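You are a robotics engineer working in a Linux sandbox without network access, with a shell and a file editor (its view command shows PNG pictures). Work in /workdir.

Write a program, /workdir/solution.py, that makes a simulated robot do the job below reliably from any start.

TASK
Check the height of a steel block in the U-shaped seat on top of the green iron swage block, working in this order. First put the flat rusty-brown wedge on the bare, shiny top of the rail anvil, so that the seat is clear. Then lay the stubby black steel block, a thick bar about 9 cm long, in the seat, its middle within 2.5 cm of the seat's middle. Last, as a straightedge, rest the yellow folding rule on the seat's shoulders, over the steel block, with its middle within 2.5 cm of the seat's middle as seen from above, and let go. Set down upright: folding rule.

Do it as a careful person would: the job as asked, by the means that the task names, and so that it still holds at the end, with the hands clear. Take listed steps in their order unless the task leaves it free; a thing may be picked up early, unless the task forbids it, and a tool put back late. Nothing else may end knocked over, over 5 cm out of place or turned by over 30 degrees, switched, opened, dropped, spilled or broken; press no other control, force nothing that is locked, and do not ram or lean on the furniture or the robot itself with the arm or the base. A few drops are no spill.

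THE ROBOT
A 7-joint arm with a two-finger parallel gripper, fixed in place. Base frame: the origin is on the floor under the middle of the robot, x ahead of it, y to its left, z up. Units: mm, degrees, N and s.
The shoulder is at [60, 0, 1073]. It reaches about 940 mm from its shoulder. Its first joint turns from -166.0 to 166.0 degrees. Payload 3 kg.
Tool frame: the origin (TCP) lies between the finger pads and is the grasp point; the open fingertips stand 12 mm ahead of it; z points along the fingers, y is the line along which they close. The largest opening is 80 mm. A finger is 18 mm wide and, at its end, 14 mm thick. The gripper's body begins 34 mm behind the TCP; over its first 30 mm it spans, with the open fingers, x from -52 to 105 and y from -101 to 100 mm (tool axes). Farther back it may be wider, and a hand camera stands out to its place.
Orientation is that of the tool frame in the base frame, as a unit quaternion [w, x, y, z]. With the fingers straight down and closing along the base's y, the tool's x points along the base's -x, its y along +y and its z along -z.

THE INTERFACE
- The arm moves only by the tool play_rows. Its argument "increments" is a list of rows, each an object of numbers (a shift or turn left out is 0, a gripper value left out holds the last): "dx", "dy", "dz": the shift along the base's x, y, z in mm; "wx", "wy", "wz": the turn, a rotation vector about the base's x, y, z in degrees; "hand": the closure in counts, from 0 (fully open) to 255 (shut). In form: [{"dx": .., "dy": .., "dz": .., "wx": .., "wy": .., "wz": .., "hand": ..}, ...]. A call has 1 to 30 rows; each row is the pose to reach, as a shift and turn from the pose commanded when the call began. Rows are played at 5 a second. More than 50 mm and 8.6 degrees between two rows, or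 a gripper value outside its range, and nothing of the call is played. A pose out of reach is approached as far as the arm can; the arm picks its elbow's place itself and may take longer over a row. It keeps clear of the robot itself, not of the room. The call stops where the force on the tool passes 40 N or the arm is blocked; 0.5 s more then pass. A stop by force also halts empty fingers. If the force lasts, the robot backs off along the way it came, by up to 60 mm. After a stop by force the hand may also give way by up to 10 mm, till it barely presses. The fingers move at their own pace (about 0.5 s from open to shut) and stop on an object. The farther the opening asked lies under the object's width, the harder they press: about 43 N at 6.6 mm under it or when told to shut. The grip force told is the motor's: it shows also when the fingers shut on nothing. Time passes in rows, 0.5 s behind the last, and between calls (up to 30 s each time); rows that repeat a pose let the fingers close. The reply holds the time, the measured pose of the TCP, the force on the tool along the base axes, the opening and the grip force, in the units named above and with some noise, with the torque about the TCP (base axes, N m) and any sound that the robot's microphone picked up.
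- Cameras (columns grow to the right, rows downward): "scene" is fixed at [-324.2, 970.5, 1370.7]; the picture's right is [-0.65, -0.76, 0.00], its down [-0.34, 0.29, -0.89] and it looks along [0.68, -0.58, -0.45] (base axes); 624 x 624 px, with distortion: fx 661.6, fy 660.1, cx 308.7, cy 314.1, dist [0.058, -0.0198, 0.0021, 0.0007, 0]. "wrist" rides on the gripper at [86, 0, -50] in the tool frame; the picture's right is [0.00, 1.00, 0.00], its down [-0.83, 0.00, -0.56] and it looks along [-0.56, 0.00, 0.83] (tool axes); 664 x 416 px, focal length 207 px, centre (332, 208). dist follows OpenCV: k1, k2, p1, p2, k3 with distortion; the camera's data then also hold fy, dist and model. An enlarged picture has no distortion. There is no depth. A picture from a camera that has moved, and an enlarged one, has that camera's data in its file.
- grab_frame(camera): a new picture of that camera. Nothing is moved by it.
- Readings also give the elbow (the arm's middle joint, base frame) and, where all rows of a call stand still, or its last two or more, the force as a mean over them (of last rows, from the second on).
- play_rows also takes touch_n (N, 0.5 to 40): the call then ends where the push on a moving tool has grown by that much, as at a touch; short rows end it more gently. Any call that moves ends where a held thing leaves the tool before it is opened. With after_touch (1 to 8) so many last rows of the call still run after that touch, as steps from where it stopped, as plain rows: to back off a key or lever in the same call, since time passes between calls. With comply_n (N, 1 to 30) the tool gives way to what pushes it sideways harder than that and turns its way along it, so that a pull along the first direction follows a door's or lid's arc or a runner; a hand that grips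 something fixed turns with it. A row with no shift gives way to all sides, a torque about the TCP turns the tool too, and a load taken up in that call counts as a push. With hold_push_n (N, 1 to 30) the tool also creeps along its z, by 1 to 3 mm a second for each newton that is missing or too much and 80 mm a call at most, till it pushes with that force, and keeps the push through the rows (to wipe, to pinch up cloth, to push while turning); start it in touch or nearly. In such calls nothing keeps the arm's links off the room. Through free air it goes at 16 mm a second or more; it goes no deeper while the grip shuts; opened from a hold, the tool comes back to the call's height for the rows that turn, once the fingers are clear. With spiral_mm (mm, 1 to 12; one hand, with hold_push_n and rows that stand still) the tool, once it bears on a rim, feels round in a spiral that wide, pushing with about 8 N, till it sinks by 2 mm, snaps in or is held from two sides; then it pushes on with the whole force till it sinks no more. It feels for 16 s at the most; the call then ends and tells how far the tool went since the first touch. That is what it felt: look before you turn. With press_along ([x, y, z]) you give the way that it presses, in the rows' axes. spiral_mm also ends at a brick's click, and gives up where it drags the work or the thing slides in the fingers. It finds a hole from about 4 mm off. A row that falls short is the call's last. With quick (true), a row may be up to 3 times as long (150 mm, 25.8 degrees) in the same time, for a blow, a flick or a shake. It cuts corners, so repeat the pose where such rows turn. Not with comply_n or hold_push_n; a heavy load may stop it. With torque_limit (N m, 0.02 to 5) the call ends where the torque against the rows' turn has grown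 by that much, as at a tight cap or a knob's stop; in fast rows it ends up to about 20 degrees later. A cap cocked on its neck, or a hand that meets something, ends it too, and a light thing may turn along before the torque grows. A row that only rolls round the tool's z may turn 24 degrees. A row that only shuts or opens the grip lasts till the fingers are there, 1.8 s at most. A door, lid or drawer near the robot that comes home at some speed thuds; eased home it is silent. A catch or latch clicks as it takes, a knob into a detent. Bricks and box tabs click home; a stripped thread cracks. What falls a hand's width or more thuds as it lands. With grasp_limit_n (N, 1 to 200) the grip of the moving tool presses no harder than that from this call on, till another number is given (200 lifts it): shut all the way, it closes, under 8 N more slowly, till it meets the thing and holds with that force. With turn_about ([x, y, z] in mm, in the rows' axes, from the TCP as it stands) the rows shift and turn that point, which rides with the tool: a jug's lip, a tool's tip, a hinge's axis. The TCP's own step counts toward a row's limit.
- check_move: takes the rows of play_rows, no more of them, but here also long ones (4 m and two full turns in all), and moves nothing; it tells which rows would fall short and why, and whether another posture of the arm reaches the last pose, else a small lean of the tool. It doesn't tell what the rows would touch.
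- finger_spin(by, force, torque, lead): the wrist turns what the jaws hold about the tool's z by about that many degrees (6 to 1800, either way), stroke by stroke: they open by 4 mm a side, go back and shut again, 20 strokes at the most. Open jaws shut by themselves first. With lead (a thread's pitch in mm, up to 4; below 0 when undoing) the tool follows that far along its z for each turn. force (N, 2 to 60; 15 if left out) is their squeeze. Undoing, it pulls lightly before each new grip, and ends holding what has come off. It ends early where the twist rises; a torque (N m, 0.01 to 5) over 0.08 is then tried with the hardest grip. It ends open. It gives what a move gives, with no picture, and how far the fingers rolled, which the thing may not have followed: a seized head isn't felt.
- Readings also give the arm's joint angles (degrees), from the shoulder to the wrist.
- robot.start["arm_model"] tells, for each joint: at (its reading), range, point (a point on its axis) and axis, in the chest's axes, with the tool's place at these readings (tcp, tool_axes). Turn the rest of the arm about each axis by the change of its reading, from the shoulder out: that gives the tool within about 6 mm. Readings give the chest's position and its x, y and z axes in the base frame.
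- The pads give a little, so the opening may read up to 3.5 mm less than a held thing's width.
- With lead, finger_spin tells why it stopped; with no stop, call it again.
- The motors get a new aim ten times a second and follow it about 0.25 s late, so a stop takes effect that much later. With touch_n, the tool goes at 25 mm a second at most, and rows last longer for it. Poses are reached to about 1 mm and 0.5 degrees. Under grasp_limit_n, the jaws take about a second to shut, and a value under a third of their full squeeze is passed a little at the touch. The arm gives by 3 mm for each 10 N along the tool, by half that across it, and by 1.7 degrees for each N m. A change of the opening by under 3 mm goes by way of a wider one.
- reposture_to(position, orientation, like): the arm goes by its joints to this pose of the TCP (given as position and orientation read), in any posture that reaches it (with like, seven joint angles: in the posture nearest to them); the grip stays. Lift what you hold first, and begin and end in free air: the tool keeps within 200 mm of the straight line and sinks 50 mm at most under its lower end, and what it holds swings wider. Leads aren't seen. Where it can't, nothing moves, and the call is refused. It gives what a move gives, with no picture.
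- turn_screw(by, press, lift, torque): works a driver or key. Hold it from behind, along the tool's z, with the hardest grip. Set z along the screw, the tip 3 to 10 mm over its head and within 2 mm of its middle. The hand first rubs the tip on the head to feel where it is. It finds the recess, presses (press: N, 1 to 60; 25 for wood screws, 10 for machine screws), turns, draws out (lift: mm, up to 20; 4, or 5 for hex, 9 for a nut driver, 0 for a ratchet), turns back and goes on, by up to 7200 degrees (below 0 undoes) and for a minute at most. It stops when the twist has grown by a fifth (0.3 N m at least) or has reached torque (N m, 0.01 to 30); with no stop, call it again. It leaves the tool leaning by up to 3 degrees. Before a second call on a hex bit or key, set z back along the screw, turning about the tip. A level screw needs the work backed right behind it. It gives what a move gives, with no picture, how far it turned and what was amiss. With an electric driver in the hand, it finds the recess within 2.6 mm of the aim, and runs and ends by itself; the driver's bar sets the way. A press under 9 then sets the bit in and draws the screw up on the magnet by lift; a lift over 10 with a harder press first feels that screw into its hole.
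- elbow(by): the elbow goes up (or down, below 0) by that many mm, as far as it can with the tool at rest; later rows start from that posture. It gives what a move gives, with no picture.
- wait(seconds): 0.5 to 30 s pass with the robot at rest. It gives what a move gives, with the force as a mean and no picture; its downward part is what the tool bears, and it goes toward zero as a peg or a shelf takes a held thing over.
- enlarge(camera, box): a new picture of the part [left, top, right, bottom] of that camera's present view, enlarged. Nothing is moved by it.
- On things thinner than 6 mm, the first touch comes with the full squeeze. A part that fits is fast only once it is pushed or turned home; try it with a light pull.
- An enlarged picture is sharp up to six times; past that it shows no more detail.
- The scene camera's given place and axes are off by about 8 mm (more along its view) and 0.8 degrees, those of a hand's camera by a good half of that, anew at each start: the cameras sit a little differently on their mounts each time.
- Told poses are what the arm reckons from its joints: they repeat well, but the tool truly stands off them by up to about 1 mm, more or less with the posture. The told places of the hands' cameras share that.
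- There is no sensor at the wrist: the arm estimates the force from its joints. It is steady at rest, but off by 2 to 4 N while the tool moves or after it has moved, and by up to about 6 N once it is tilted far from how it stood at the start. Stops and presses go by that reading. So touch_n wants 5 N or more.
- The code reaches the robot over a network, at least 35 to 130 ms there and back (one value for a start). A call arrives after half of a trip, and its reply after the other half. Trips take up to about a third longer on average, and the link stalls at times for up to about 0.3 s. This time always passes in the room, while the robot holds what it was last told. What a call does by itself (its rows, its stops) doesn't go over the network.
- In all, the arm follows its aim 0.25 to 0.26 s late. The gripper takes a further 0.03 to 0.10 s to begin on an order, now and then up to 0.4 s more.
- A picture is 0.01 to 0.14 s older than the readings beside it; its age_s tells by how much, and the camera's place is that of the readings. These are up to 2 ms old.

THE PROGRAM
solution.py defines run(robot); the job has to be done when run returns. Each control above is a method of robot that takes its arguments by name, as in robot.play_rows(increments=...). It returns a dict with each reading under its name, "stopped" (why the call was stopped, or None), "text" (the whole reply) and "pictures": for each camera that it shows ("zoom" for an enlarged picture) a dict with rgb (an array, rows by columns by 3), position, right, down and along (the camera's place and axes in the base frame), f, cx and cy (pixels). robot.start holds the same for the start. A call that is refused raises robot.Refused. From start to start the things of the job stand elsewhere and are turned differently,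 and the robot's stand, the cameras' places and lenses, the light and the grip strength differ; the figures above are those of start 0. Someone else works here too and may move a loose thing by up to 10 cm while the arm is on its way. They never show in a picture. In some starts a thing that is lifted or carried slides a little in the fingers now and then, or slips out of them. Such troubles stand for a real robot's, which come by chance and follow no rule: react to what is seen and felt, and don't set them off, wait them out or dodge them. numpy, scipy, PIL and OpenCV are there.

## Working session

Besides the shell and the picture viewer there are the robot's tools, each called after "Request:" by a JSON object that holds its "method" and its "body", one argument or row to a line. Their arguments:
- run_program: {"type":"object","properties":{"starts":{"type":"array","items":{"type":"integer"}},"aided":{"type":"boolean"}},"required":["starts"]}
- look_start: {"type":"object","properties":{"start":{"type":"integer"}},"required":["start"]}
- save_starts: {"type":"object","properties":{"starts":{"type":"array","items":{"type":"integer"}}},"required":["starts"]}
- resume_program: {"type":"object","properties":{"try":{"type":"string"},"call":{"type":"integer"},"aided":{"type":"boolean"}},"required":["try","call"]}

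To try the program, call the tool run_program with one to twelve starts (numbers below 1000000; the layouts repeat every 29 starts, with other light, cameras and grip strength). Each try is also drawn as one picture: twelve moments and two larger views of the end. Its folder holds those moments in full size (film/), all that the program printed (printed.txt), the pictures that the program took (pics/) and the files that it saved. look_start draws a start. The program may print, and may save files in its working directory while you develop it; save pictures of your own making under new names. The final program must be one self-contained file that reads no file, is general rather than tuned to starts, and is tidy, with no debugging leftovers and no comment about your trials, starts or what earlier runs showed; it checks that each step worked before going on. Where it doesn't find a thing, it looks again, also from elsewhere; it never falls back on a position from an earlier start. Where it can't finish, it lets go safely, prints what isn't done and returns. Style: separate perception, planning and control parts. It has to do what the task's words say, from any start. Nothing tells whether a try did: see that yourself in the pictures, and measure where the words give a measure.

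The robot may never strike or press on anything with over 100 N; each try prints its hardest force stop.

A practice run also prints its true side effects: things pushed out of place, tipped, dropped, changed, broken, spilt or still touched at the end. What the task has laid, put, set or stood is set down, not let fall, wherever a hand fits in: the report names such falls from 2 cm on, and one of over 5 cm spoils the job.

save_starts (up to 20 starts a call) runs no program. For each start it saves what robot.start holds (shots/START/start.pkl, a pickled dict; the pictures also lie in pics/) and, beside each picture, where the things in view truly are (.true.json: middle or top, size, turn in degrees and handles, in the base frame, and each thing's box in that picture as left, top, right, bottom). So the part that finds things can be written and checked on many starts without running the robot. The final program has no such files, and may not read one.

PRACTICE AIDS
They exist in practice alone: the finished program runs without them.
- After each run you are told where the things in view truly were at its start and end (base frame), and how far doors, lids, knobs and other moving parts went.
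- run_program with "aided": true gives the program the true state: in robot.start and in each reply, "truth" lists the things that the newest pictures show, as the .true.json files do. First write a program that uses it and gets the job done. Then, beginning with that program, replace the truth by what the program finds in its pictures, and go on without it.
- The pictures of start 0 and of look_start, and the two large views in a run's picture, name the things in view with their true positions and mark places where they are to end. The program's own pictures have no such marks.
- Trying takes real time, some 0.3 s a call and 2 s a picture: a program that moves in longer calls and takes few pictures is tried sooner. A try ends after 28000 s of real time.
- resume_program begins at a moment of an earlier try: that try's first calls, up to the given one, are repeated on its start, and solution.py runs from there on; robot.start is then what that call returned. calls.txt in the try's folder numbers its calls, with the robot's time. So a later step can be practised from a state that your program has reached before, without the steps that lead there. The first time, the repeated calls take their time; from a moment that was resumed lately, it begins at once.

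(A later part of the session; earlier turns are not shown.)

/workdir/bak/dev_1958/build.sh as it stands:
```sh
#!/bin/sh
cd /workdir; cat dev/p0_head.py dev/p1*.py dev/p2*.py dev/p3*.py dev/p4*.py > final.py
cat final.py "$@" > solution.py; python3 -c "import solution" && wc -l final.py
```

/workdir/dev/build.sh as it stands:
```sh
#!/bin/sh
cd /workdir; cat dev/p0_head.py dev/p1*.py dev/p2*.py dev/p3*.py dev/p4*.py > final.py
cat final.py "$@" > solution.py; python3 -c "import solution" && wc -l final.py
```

```bash
cd /workdir; cat dev/p1a_view.py dev/p1b_relief.py dev/p1c_block.py
```

```text
# ------------------------------------------------------------------------------------------
# Perception
# ------------------------------------------------------------------------------------------

@dataclass
class View:
    """A picture without distortion; the eye's axes are its right, its down and its depth."""
    image: np.ndarray
    eye: Pose
    focal: float
    centre: np.ndarray

    @classmethod
    def of(cls, picture):
        axes = np.column_stack([picture["right"], picture["down"], picture["along"]])
        eye = Pose(np.array(picture["position"], float), Rotation.from_matrix(axes).as_matrix())
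        return cls(picture["rgb"].astype(np.float32), eye, picture["f"],
                   np.array([picture["cx"], picture["cy"]]) - 0.5)

    def corrected(self, mount_error):
        return replace(self, eye=self.eye @ mount_error)

    def balanced(self, cast):
        return replace(self, image=self.image / cast)

    def project(self, points):
        local = self.eye.to_inner(points)
        return self.centre + self.focal * local[..., :2] / np.maximum(local[..., 2:], 1e-3)

    def sample(self, pixels, image=None):
        """The image at rows and columns of pixels, NaN outside."""
        image = self.image if image is None else image
        return cv2.remap(image, np.clip(pixels, -9, 9999).astype(np.float32), None,
                         cv2.INTER_LINEAR, borderValue=(np.nan,) * 3)

    def top_view(self, grid, height, image=None):
        """The image as it lies on a level plane, over the cells of a grid."""
        lens = np.array([[self.focal, 0, self.centre[0]], [0, self.focal, self.centre[1]],
                         [0, 0, 1]])
        corner = grid.points(0, 0, height) - self.eye.position
        plane = np.column_stack([grid.cell * grid.pose.axes[:, :2], corner])
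        return cv2.warpPerspective(
            self.image if image is None else image, lens @ self.eye.axes.T @ plane,
            grid.counts, flags=cv2.INTER_LINEAR | cv2.WARP_INVERSE_MAP,
            borderValue=(np.nan,) * 3)

    def softened(self, point, cell):
        """The image without the detail that is finer than a cell at that point."""
        pixels = cell * self.focal / self.eye.to_inner(point)[2]
        return cv2.GaussianBlur(self.image, (0, 0), max(0.5, 0.45 * pixels))


class Grid:
    """Square cells on a level rectangle round a pose."""

    def __init__(self, pose, size, cell):
        self.pose, self.cell = pose, cell
        self.counts = tuple(int(side / cell) | 1 for side in size)

    def points(self, columns, rows, heights):
        columns, rows, heights = np.broadcast_arrays(columns, rows, heights)
        offsets = (np.stack([columns, rows], -1) - np.array(self.counts) // 2) * self.cell
        level = self.pose.position[:2] + offsets @ self.pose.axes[:2, :2].T
        return np.concatenate([level, heights[..., None]], -1)


def mount_error(views, target):
    """How the hand camera truly stands to its told place: its rays to a feature must meet."""
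    grid = Grid(Pose(target, np.eye(3)), (360, 360), 0.4)
    detector = cv2.SIFT_create(1500, contrastThreshold=0.015)
    features = []
    for view in views:
        plan = view.top_view(grid, target[2], np.sqrt(255 * view.image.mean(2)))
        inside = cv2.erode(np.isfinite(plan).astype(np.uint8), np.ones((15, 15)))
        spots, codes = detector.detectAndCompute(np.nan_to_num(plan).astype(np.uint8), inside)
        if len(spots) > 1:
            points = grid.points(*np.array([spot.pt for spot in spots]).T, target[2])
            features.append((view.eye, unit(view.eye.to_inner(points)), codes))
    pairs = []
    for (eye, rays, codes), (other_eye, other_rays, other_codes) in combinations(features, 2):
        matches = [(best.queryIdx, best.trainIdx)
                   for best, second in cv2.BFMatcher().knnMatch(codes, other_codes, k=2)
                   if best.distance < 0.7 * second.distance]
        if matches:
            first, second = np.array(matches).T
            pairs.append((eye, rays[first], other_eye, other_rays[second]))

    def misses(step):
        error = Pose(step[:3], turn(step[3:]))
        gaps = [step / [15, 15, 15, 1.5, 1.5, 1.5]]
        for eye, rays, other_eye, other_rays in pairs:
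            eye, other_eye = eye @ error, other_eye @ error
            normals = unit(np.cross(rays @ eye.axes.T, other_rays @ other_eye.axes.T))
            gaps.append(normals @ (eye.position - other_eye.position))
        return np.concatenate(gaps)

    step = np.zeros(6)
    for tolerance in (5, 1.5, 0.5):
        step = least_squares(misses, step, loss="cauchy", f_scale=tolerance).x
    if np.sum(np.abs(misses(step)) < 1) < 100:
        return None
    return Pose(step[:3], turn(step[3:]))


def surface_points(views, target, size, cell, heights):
    """Points of the upward surfaces round a target: at their height the views look alike."""
    grid = Grid(Pose(target, np.eye(3)), (size, size), cell)
    patterns = []
    for view in views:
        grey = np.sqrt(view.softened(target, cell).mean(2))
        reach = 2.5 * cell * view.focal / view.eye.to_inner(target)[2]
        detail = grey - cv2.GaussianBlur(grey, (0, 0), reach)
        patterns.append(detail / np.sqrt(cv2.GaussianBlur(detail ** 2, (0, 0), reach) + 0.002))
    likeness = np.empty((len(heights), *grid.counts), np.float32)
    for layer, height in zip(likeness, heights):
        plans = np.array([view.top_view(grid, height, pattern)
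                          for view, pattern in zip(views, patterns)])
        seen = np.isfinite(plans).sum(0)
        plans = np.nan_to_num(plans)
        energy = (plans ** 2).sum(0)
        shared = (plans.sum(0) ** 2 - energy) * (seen > 2) / np.float32(len(views) - 1)
        layer[:] = (cv2.GaussianBlur(shared, (0, 0), 2.5)
                    / (cv2.GaussianBlur(energy, (0, 0), 2.5) + 0.1))
    best = likeness.argmax(0)
    level = ndimage.median_filter(best, 7)
    steady = ndimage.uniform_filter((np.abs(best - level) <= 2).astype(float), 7) > 0.75
    rows, columns = np.nonzero((likeness.max(0) > 0.5) & steady & (np.abs(best - level) <= 1))
    return grid.points(columns, rows, heights[best[rows, columns]])


def colour_cast(views):
    """The tint that light and camera give to the mostly grey room."""
    colours = np.concatenate([view.image.reshape(-1, 3) for view in views]) + 10
    return np.median(colours / colours.mean(1, keepdims=True), axis=0)


def hues(colours):
    """Red against green and green against blue, whatever the brightness."""
    red, green, blue = np.moveaxis(np.log(colours + 6), -1, 0)
    return red - green, green - blue


def ramp(values, zero, one):
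    return np.clip((values - zero) / (one - zero), 0, 1)


def greenness(colours):
    red, yellow = hues(colours)
    return ramp(red, -0.14, -0.3) * ramp(yellow, 0, 0.08)


def rustiness(colours):
    red, yellow = hues(colours)
    return ramp(red, 0.1, 0.18) * ramp(yellow, 0.3, 0.18)


def blackness(colours):
    red, yellow = hues(colours)
    return ramp(red + yellow, 0.1, 0) * ramp(red, -0.2, -0.1) * ramp(colours.mean(-1), 220, 110)


def yellowness(colours):
    red, yellow = hues(colours)
    return ramp(yellow, 0.2, 0.4) * ramp(red, 0.25, 0.15)


def coloured_places(views, shade, shoulder, radius):
    """Places within reach that show a colour from several sides, the likeliest first."""
    steps = np.arange(-960, 961, 20.0)
    offsets = np.stack(np.meshgrid(steps, steps, np.arange(-440, 101, 20.0)), -1)
    cells = shoulder + offsets
    logs, seen = np.zeros((2, *cells.shape[:3]))
    for view in views:
        sums = cv2.integral(shade(view.image).astype(np.float32))
        pixels, depth = view.project(cells), view.eye.to_inner(cells)[..., 2]
        size = np.array(view.image.shape[1::-1])
        half = view.focal * radius / np.maximum(depth, 100)[..., None]
        (left, top), (right, bottom) = (
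            np.moveaxis(np.clip(pixels + side * half, 0, size).astype(int), -1, 0)
            for side in (-1, 1))
        total = sums[bottom, right] - sums[top, right] - sums[bottom, left] + sums[top, left]
        share = np.abs(total) / np.maximum(1, (right - left) * (bottom - top))
        inside = (depth > 100) & (pixels > 0).all(-1) & (pixels < size).all(-1)
        logs += inside * np.log(np.sqrt(share) + 0.03)
        seen += inside
    votes = np.exp(logs / np.maximum(seen, 1)) * np.sqrt(seen) * (seen >= 2)
    distance = np.linalg.norm(offsets[..., :2], axis=-1)
    peaks = (votes == ndimage.maximum_filter(votes, 13)) & (votes > 0.15)
    peaks &= (distance > 250) & (distance < 940)
    peaks[..., [0, -1]] = False
    return list(cells[peaks][np.argsort(-votes[peaks])])


class Block(Prism):
    """The swage block. Its pose is the seat's lowest middle, x toward the rail's bare end."""

    SECTION = np.array([
        (-155, -140), (-155, -109), (-112, -107), (-92, -100), (-80, -82), (-62, -35), (-48, 18),
        (-42, 26), (-35, 29), (-29, 26), (-22, 13), (-13, 3), (-2, -1), (10, 3), (18, 11),
        (22, 26), (29, 31), (38, 28), (44, 18), (48, -95), (56, -101), (113, -104), (113, -140)])
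    WIDTH = 53
    SHOULDERS, FEET, SOLE = 30, -105, -140
    BOLT_HOLES = np.array([(-118, 3, -108), (77, 3, -103)])

    def support(self, points, tolerance):
        """For each point, how well it lies on the block's upper side."""
        outside, aside = self.gaps(points)
        return np.exp(-0.5 * (outside / tolerance) ** 2 - (aside / (26 + tolerance)) ** 4)


class Rail(Prism):
    """The rail anvil. Its pose is the middle of its top, y along it."""

    SECTION = np.array([(-70, -131), (-70, -125), (-34, -107), (-34, -6), (-22, -1),
                        (22, -1), (34, -6), (34, -107), (70, -125), (70, -131)])
    WIDTH = 496


def find_block(views, place):
    """The block near a place, or None."""
    points = surface_points(views, place, 440, 1.5, place[2] + np.arange(-140, 230, 1.5))
    if len(points) < 1000:
        return None
    points = points[::3]
    crowd = cKDTree(points).query_ball_point(points, 25, return_length=True)
    if crowd.max() < 120:
        return None
    crest = points[crowd >= 120, 2].max()
    top = np.median(points[(crowd >= 120) & (points[:, 2] > crest - 50)], axis=0)

    def block_at(values):
        return Block(Pose(values[:3], level_axes(heading(values[3]))))

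    def misfit(values, tolerance):
        return -block_at(values).support(points, tolerance).sum()

    guesses = [np.r_[top[:2], top[2] - 26, yaw] for yaw in range(0, 360, 8)]
    fits = []
    for values in sorted(guesses, key=lambda values: misfit(values, 8))[:8]:
        for tolerance in (5, 2):
            simplex = values + np.vstack([np.zeros(4), np.eye(4) * tolerance])
            values = minimize(misfit, values, (tolerance,), "Nelder-Mead",
                              options={"initial_simplex": simplex, "xatol": 0.1, "fatol": 0.5}).x
        fits.append(values)
    block = block_at(min(fits, key=lambda values: misfit(values, 2)))
    along = block.pose.to_inner(points)[block.support(points, 2) > 0.4, 0]
    parts = np.histogram(along, [-155, -60, -10, 45, 113])[0]
    if parts[1:3].min() < 20 or parts[[0, 3]].sum() < 80:
        return None
    return block


def dark_spot(views, point, diameter):
    """The middle of a dark disc within 12 mm of a point and at its height, or None."""
    grid = Grid(Pose(point, np.eye(3)), (24 + 2 * diameter,) * 2, 0.5)
    radii = np.hypot(*(np.indices((int(4 * diameter) | 1,) * 2) - 2 * diameter)) * grid.cell
    disc, ring = radii < diameter / 2 - 0.5, np.abs(radii - diameter / 2 - 2) < 1.5
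    kernel = (ring / ring.sum() - disc / disc.sum()).astype(np.float32)
    contrasts = [cv2.matchTemplate(np.nan_to_num(view.top_view(grid, point[2]).mean(2)) ** 0.5,
                                   kernel, cv2.TM_CCORR) for view in views]
    contrast = np.sort(contrasts, axis=0)[-2:].mean(0)
    row, column = np.unravel_index(contrast.argmax(), contrast.shape)
    if contrast.max() < 3:
        return None
    return grid.points(column + len(kernel) // 2, row + len(kernel) // 2, point[2])


def aligned_on_holes(block, views):
    """The block, set exactly by the bolt holes in its feet, or None if they don't show."""
    holes = [dark_spot(views, hole, 12) for hole in block.pose.to_outer(Block.BOLT_HOLES)]
    if any(hole is None for hole in holes):
        return None
    span = np.linalg.norm(holes[1] - holes[0]) - np.linalg.norm(np.diff(Block.BOLT_HOLES, axis=0))
    axes = level_axes(holes[1] - holes[0])
    position = np.mean(holes, axis=0) - axes @ Block.BOLT_HOLES.mean(0)
    return Block(Pose(position, axes)) if abs(span) < 4 else None


def bare_rail_middle(views, block):
    """The middle of the rail's top beyond the block's foot, or None if there is no room."""
    expected = block.pose.to_outer([215, 0, Block.SOLE])
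    points = surface_points(views, expected, 280, 1.5, expected[2] + np.arange(-30, 30, 1.0))
    x, y, z = block.pose.to_inner(points).T
    on_top = (x > 118) & (np.abs(y) < 25) & (np.abs(z - Block.SOLE) < 6)
    if on_top.sum() < 200:
        return None
    near, far = np.percentile(x[on_top], (1, 99))
    middle = block.pose.to_outer([(near + far) / 2, 0, np.median(z[on_top])])
    return middle if far - near > 130 else None
```

```bash
cd /workdir; cat dev/p1d_thing.py; cat dev/z_spy.py; cat dev/ev.sh
```

```text
class Thing:
    """A long, convex thing: x runs along it and z points up when it is upright."""

    def __init__(self, name, size, weight, shade, corners=None):
        self.name, self.size, self.weight, self.shade = name, np.array(size, float), weight, shade
        self.round = corners is not None
        self.corners = corners if self.round else np.array([*product((-0.5, 0.5), repeat=3)]) * size
        hull = ConvexHull(self.corners)
        self.faces = hull.equations
        self.flat = np.abs(self.faces[:, 0]) >= (0.99 if self.round else 0)
        points, tangents, between = [], [], []
        for face, (triangle, neighbours) in enumerate(zip(hull.simplices, hull.neighbors)):
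            for opposite, neighbour in enumerate(neighbours):
                if face < neighbour and self.faces[face, :3] @ self.faces[neighbour, :3] < 0.999:
                    start, end = self.corners[np.delete(triangle, opposite)]
                    spacing = self.size[0] / 24 if abs(end - start)[0] > 30 else 2.5
                    count = max(1, round(np.linalg.norm(end - start) / spacing))
                    points += [start + (end - start) * (i + 0.5) / count for i in range(count)]
                    tangents += [unit(end - start)] * count
                    between += [(face, neighbour)] * count
        self.points, self.tangents, self.between = map(np.array, (points, tangents, between))

    def edges_seen(self, eye):
        """Which points on its edges show as a line from a place in its axes; which as outline."""
        facing = (self.faces[:, :3] @ eye + self.faces[:, 3] > 0)[self.between]
        outline = facing.sum(1) == 1
        return outline | (facing & self.flat[self.between]).any(1), outline

    def lowest(self, pose):
        return pose.to_outer(self.corners)[:, 2].min()


def barrel(rings):
    """The corners of a round bar, from the radius at some places along it."""
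    return np.array([x * X + radius * np.roll(heading(angle), 1)
                     for x, radius in rings for angle in range(0, 360, 30)])


WEDGE = Thing("wedge", (100, 18, 6), 0.9, rustiness)
BAR = Thing("steel block", (92, 26, 26), 3.8, blackness,
            barrel([(-46, 11.3), (-40, 12.8), (40, 12.8), (46, 11.3)]))
RULE = Thing("folding rule", (235, 16.5, 34), 1.0, yellowness)


def likely_poses(views, thing, target, radius, levels, count=6):
    """Poses in which the thing's outline and colour, lying on one of the levels, match best."""
    cell = max(1.0, radius / 130)
    grid = Grid(Pose(target, np.eye(3)), (2 * radius + thing.size[0],) * 2, cell)
    images = [view.softened(target, cell) for view in views]
    found = []
    for level, roll in product(levels, (0, 90) if thing is RULE else (0,)):
        width, height = thing.size[[2, 1]] if roll else thing.size[1:]
        plans = [view.top_view(grid, level + height * (0.5 if thing.round else 1), image)
                 for view, image in zip(views, images)]
        features = np.mean([plan_features(plan, thing.shade) for plan in plans], axis=0)
        for yaw in np.arange(0, 180, 500 / thing.size[0]):
            for score, column, row in rectangles(features, yaw, thing.size[0] / cell, width / cell):
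                axes = level_axes(heading(yaw)) @ turn(X * roll)
                found.append((score, Pose(grid.points(column, row, level + height / 2), axes)))
    poses = []
    for _, pose in sorted(found, key=lambda item: -item[0]):
        if len(poses) < count and all(np.linalg.norm(pose.position - other.position) > 8
                                      for other in poses):
            poses.append(pose)
    return poses


def plan_features(plan, shade):
    """For each cell the strength of an edge, as a vector at twice its angle, and the colour."""
    dx, dy = (cv2.Sobel(np.sqrt(plan), -1, *order, scale=1 / 4) for order in ((1, 0), (0, 1)))
    scale = (dx ** 2 + dy ** 2).sum(2) + 1
    return np.nan_to_num(np.dstack([(dx ** 2 - dy ** 2).sum(2) / scale,
                                    2 * (dx * dy).sum(2) / scale, shade(plan)]))


def rectangles(features, yaw, length, width):
    """Score, column and row of the two best places for a rectangle that is turned by yaw."""
    size = features.shape[:2]
    rotation = cv2.getRotationMatrix2D((size[0] // 2, size[0] // 2), yaw, 1)
    turned = cv2.warpAffine(features, rotation, size)
    across = turned[..., :2] @ heading(2 * yaw)[:2].astype(np.float32)

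    def pair(values, box, axis, apart):
        mean = cv2.blur(values, tuple(max(1, int(side)) | 1 for side in box))
        return [np.roll(mean, round(side * apart / 2), axis) for side in (-1, 1)]

    sides = pair(cv2.dilate(np.maximum(-across, 0), np.ones((3, 1))), (length, 1), 0, width)
    ends = pair(cv2.dilate(np.maximum(across, 0), np.ones((1, 3))), (1, width * 0.7), 1, length)
    colour = np.ascontiguousarray(turned[..., 2])
    inside = np.minimum(*pair(colour, (length * 0.45, width * 0.6), 1, length / 2))
    beyond = np.maximum(*pair(colour, (length * 0.1, width * 0.6), 1, length * 1.2))
    score = (inside * (1 - 0.6 * beyond) * np.sqrt(np.abs(sides[0] * sides[1]))
             * np.sqrt(np.abs((ends[0] + 0.1) * (ends[1] + 0.1))))
    for _ in range(2):
        _, best, _, place = cv2.minMaxLoc(score)
        cv2.circle(score, place, int(width), 0, -1)
        yield best, *(cv2.invertAffineTransform(rotation) @ (*place, 1))


def edge_evidence(view, thing, pose, spread):
    """Looks across the thing's edges, as a view would see them, for steps of colour.

    Gives the edge points in view, their normals as pixels for a mm, the distances that were
    tried along these, and how clear a step lies at each."""
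    seen, outline = thing.edges_seen(pose.to_inner(view.eye.position))
    points = pose.to_outer(thing.points)
    pixels = view.project(points)
    seen &= (pixels > 3).all(1) & (pixels < np.array(view.image.shape[1::-1]) - 4).all(1)
    tangents = unit(view.project(points + thing.tangents @ pose.axes.T) - pixels + 1e-9)[seen]
    points, pixels = points[seen], pixels[seen]
    normals = tangents[:, ::-1] * [1, -1]
    normals *= np.sign((normals * (pixels - view.project(pose.position))).sum(1, keepdims=True))
    scale = view.focal / view.eye.to_inner(points)[:, 2:]
    distances = np.linspace(-3, 3, 25) * spread
    if not seen.any():
        return seen, normals, distances, np.zeros((0, len(distances)))
    reach = np.maximum(1.2, scale * spread / 4)

    def colours(shift):
        places = pixels[:, None] + (scale * distances + shift)[..., None] * normals[:, None]
        return np.mean([view.sample(places + slide * (reach * tangents)[:, None])
                        for slide in (-1.5, -0.5, 0.5, 1.5)], axis=0)

    step = np.nan_to_num(((colours(reach) ** 0.5 - colours(-reach) ** 0.5) ** 2).sum(2))
    crest = step >= ndimage.maximum_filter1d(step, 5, axis=1)
    crest[:, [0, -1]] = False
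    margin = reach + scale * thing.size[1] / 5
    own = 0.35 + 0.65 * np.nan_to_num(thing.shade(colours(-margin)))
    if thing is RULE:
        own *= 1 - 0.85 * outline[seen, None] * np.nan_to_num(thing.shade(colours(margin)))
    return seen, normals * scale, distances, crest * own * step / (step + 0.6)


def fit_outline(views, thing, pose, freedom, spreads=(4, 3, 2, 1.5, 1, 0.7, 0.7)):
    """Moves a pose until the thing's edges lie on those in the views.

    The freedom tells how far it may be off: along and about the level axes of its length."""
    total = np.zeros(6)
    frame = level_axes(pose.axes[:, 0])

    def moved(step):
        return pose.stepped(np.r_[frame @ step[:3], frame @ step[3:]])

    for spread in np.repeat(spreads, 2):
        rows, wanted = [np.diag(1 / np.array(freedom, float))], [-total / freedom]
        nudges = [moved(step) for step in np.eye(6) * 0.1]
        for view in views:
            seen, normals, distances, clarity = edge_evidence(view, thing, pose, spread)
            weights = clarity * np.exp(-0.5 * (distances / spread) ** 2)
            offsets = weights @ distances / (weights.sum(1) + 1e-6)
            trust = 0.4 / spread * np.sqrt(weights.sum(1) / (weights.sum(1) + 0.3))
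            pixels = view.project(pose.to_outer(thing.points[seen]))
            moves = [view.project(nudged.to_outer(thing.points[seen])) - pixels
                     for nudged in nudges]
            slopes = 10 * (np.array(moves) * normals).sum(2) / (normals ** 2).sum(1)
            rows.append(slopes.T * trust[:, None])
            wanted.append(offsets * trust)
        step = np.linalg.lstsq(np.vstack(rows), np.concatenate(wanted), rcond=None)[0]
        pose, total = moved(step), total + step
    return pose


def agreement(views, thing, pose, unseen=0.2):
    """From 0 to 1, how well the views show the thing's sides, ends and colour in that pose."""
    along = np.arange(-thing.size[0] / 2 - 11, thing.size[0] / 2 + 12, 2.0)
    beyond = np.abs(along) - thing.size[0] / 2
    sideways = unit(np.cross(UP, pose.axes[:, 0]))
    middle = pose.position + along[:, None] * pose.axes[:, 0]
    strip = middle[:, None] + np.linspace(-5, 5, 7)[:, None] * sideways
    colour, sides, ends = [], ([], []), ([], [])
    for view in views:
        colours = view.sample(view.project(strip))
        profile = np.sqrt(colours).mean(1)
        inner = (beyond < -4) & np.isfinite(profile[:, 0])
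        if inner.sum() < 10:
            continue
        colour.append(thing.shade(colours[inner]).mean())
        roughness = np.median(((profile[inner][2:] - profile[inner][:-2]) ** 2).sum(1))
        spread = max(0.7, 0.8 * view.eye.to_inner(pose.position)[2] / view.focal)
        seen, _, distances, clarity = edge_evidence(view, thing, pose, spread)
        clear = (clarity * np.exp(-0.5 * (distances / spread / 1.3) ** 2)).max(1)
        points, at_end = thing.points[seen], np.abs(thing.tangents[seen, 0]) < 0.5
        for sign, side, end in zip((-1, 1), sides, ends):
            side.extend(clear[~at_end & (sign * points @ (sideways @ pose.axes) > 0)])
            within, without = (profile[(sign * along > 0) & (np.abs(beyond - offset) < 5)].mean(0)
                               for offset in (-8, 8))
            contrast = ((within - without) ** 2).sum()
            if np.isfinite(contrast):
                distinct = contrast / (contrast + 4 * roughness + 0.1)
                end.extend(clear[at_end & (sign * points[:, 0] > 0)] * distinct)
    outline = [np.mean(part) if part else unseen for part in sides + ends]
    return np.mean(colour) ** 0.5 * np.prod(outline) ** 0.25 if colour else 0.0


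def locate(views, thing, guesses, bench):
    """The pose near one of the guesses that the views agree with best, and that agreement."""
    if not guesses:
        return None, 0.0
    freedom = (15, 15, 10, 0.1, 0.1, 10)
    level = [fit_outline(views, thing, guess, freedom) for guess in guesses]
    level += [fit_outline(views, thing, pose.shifted(side * np.cross(UP, pose.axes[:, 0])), freedom,
                          (2, 1.5, 1, 0.7)) for pose in level[:2] for side in (-4, 4)]
    freedom = (15, 15, 10, 0.1 if thing.round else 15, 15, 15)
    poses = level + [fit_outline(views, thing, guess, freedom) for guess in guesses]
    scores = [agreement(views, thing, pose) - 0.06 * (index >= len(level))
              - 0.03 * max(0, bench - thing.lowest(pose) - 5) for index, pose in enumerate(poses)]
    return poses[int(np.argmax(scores))], max(scores)


def confirm(views, thing, pose):
    """A known pose, set right sideways, if the views still show the thing in it, else None."""
    seen = fit_outline(views, thing, pose, (0.1, 10, 0.1, 0.1, 0.1, 5), (3, 2, 1, 0.7))
    there = agreement(views, thing, seen, unseen=0.6) > 0.2
    return seen if there and np.abs(pose.step_to(seen)).max() < 6 else None


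def print_contrast(view, pose):
    """How strongly the rule's narrow face on the side of its z axis is patterned along it."""
    along, across = np.meshgrid(np.arange(-100, 100, 0.5), np.arange(-5, 5.1, 0.5))
    face = pose.to_outer(np.dstack([along, across, np.full_like(along, RULE.size[2] / 2)]))
    light = np.log(view.sample(view.project(face))[..., :2].mean(-1) + 10)
    detail = np.abs(ndimage.gaussian_filter(light, (3, 2)) - ndimage.gaussian_filter(light, (3, 8)))
    return np.median(np.nan_to_num(detail).mean(0))


def scale_outward(views, pose):
    """The rule's pose with its z axis through the face that bears the scale."""
    over = Pose(np.zeros(3), turn(X * 180))
    if pose.to_inner(np.mean([view.eye.position for view in views], axis=0))[2] < 0:
        pose = pose @ over
    return pose if max(print_contrast(view, pose) for view in views) > 0.012 else pose @ over


def bench_height(points, highest):
    """The height of the largest level surface under a limit, or None."""
    heights, counts = np.unique(points[points[:, 2] < highest, 2], return_counts=True)
    if not len(counts) or counts.max() < 1000:
        return None
    return points[np.abs(points[:, 2] - heights[counts.argmax()]) < 4, 2].mean()




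# ---- dev overlay
import pickle, builtins, time, traceback
def LOGP(*a): builtins.print(*a,file=open("log.txt","a"))
np.set_printoptions(suppress=True,precision=1,linewidth=200)
NAME={'wedge':'rusty wedge','steel block':'stubby steel bar','folding rule':'folding rule'}
class Spy:
    def __init__(s,r): s.r=r; s.start=r.start; s.Refused=r.Refused; s.T={}; s.LOG=[]; s.tag=''; s.upd(r.start); s.n=0; s.t=0
    def upd(s,o):
        t=o.get('truth',[]); t=t['things'] if isinstance(t,dict) else t
        s.T.update({x['name']:x for x in t})
    def __getattr__(s,n):
        def f(**k):
            try: o=getattr(s.r,n)(**k)
            except s.Refused as e: LOGP('  REFUSED',n,str(e)[:150],k.get('position'),np.round(k.get('like',[]))); raise
            s.upd(o); s.n+=1; s.t=o.get('time_s',s.t)
            if n=='enlarge':
                P=dict(o['pictures']['zoom']); P['rgb']=cv2.imencode('.png',P['rgb'])[1]; a=s.job.hand.arm; c=s.job.hand.camera
                s.LOG.append(dict(tag=s.tag,n=s.n,pic=P,tool=(a.pose.position,a.pose.axes),truth=dict(s.T),width=a.opening,err=(c.error.position,c.error.axes),cast=c.cast))
            else:
                heard=[l for l in o['text'].split('\n') if 'heard' in l]
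                if o.get('stopped') or heard: LOGP('  stop',s.n,s.tag,str(o['stopped']).replace('the force on the tool','F')[11:60],local(np.array(o['position'])),*heard)
            return o
        return f
def perr(thing,pose):
    t=SPY.T.get(NAME[thing.name])
    if not t or pose is None: return ''
    F=Pose(np.array(t['centre']),level_axes(heading(t['yaw'])))
    return 'err',np.r_[F.to_inner(pose.position),(bearing(pose.axes[:,0])-t['yaw']+90)%180-90,np.degrees(np.arcsin(pose.axes[2,:2]))],'tilt',t['tilt']
def local(p): 
    w=SPY.job.workplace; return w.block.pose.to_inner(p).round() if w else p
def wrap(owner,name,after=None,tag=None):
    f=globals()[name] if owner is None else getattr(owner,name)
    def g(*a,**k):
        old=SPY.tag
        if tag: SPY.tag=tag(*a)
        n=SPY.n
        try: r=f(*a,**k)
        finally: SPY.tag=old
        if after: LOGP(n,SPY.n,int(SPY.t),name,*after(r,*a))
        return r
    if owner is None: globals()[name]=g
    else: setattr(owner,name,g)
wrap(None,'locate',lambda r,v,t,*g:(t.name,'%.2f'%r[1],*((local(r[0].position),*perr(t,r[0])) if r[0] else ())))
wrap(None,'confirm',lambda r,v,t,p:(t.name,len(v),'%.2f'%agreement(v,t,r or p,0.6),*(perr(t,r) if r else ('NO',*perr(t,p)))))
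wrap(None,'scale_outward',lambda r,v,p:(r.axes[:,2].round(1),[round(1000*print_contrast(w,p if p.to_inner(w.eye.position)[2]>0 else p@Pose(np.zeros(3),turn(X*180)))) for w in v]))
wrap(Job,'measure_workplace',lambda r,j,p:(r,)+((j.workplace.seat,round(j.workplace.bench,1),local(j.workplace.anvil),j.hand.camera.error.position) if r else ()),lambda *a:'workplace')
wrap(Job,'inspect',None,lambda j,t,*a:'inspect:'+t.name)
wrap(Job,'search',None,lambda j,t,*a:'find:'+t.name)
wrap(Job,'review',None,lambda *a:'review')
wrap(Job,'attempt',None,lambda j,s:'pick:'+s.thing.name)
wrap(Hand,'overlook',None,lambda *a:'sweep')
wrap(Hand,'take',lambda r,h,g,t:(r,g.thing.name,'held',(h.grip or g).held.position,'lean',int(np.degrees(np.arccos(min(1,-h.arm.pose.axes[2,2])))),'open',g.opening,'w',h.arm.opening,h.arm.squeeze,'q',h.arm.joints.round().astype(int),'room',h.planner.kinematics.clearance(h.arm.joints[None],h.planner.solids[:3]+h.planner.solids[4:]+h.planner.clutter).round()))
def slide(h):
    t=SPY.T.get(NAME[h.grip.thing.name]); P=h.arm.pose@h.grip.held
    return 'slide',(np.array(t['centre'])-P.position)@P.axes,'tilt',t['tilt']
wrap(Hand,'carry',lambda r,h,*a:(local(r.position),'q',h.arm.joints.round().astype(int),*slide(h)),lambda *a:'carry')
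wrap(Hand,'set_down',None,lambda *a:'set')
_carrying=Planner.carrying
def _cy(*a):
    import sys
    r=_carrying(*a)
    if sys._getframe(1).f_code.co_name=='carry': LOGP('  route',len(r[1]) if r else 'SWING')
    return r
Planner.carrying=_cy
_ji=Job.__init__
def _init(s,r): _ji(s,r); SPY.job=s
Job.__init__=_init
_run=run
def print(*a):
    import sys
    LOGP('>>',SPY.n,*a)
    if sys.exc_info()[1] and not isinstance(sys.exc_info()[1],(Trouble,Mishap)): LOGP(traceback.format_exc())
def run(robot):
    global SPY
    SPY=Spy(robot)
    try: _run(SPY)
    except Exception: LOGP(traceback.format_exc())
    pickle.dump(SPY.LOG,open('log.pkl','wb'))
    w=SPY.job.workplace
    if w: LOGP('END',*[x for k in NAME.values() if k in SPY.T for x in (k[:6],local(np.array(SPY.T[k]['centre'])),round((SPY.T[k]['yaw']-bearing(w.block.pose.axes[:,0]))%180),SPY.T[k]['tilt'])])
#!/bin/sh
# events of a batch
for d in /workdir/runs/$1_*; do echo "== ${d##*/}"; grep -h "^>>\|left t\|thud\|REFUSED\|Traceback\|Error" $d/log.txt | grep -v "Done\.\|Not done" | cut -c1-${2:-130}; done
```

```bash
cd /workdir; dev/build.sh; cp solution.py bak/solution_$(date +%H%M).py; awk 'length>100' solution.py | wc -l
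```

```text
1608 final.py
2
```

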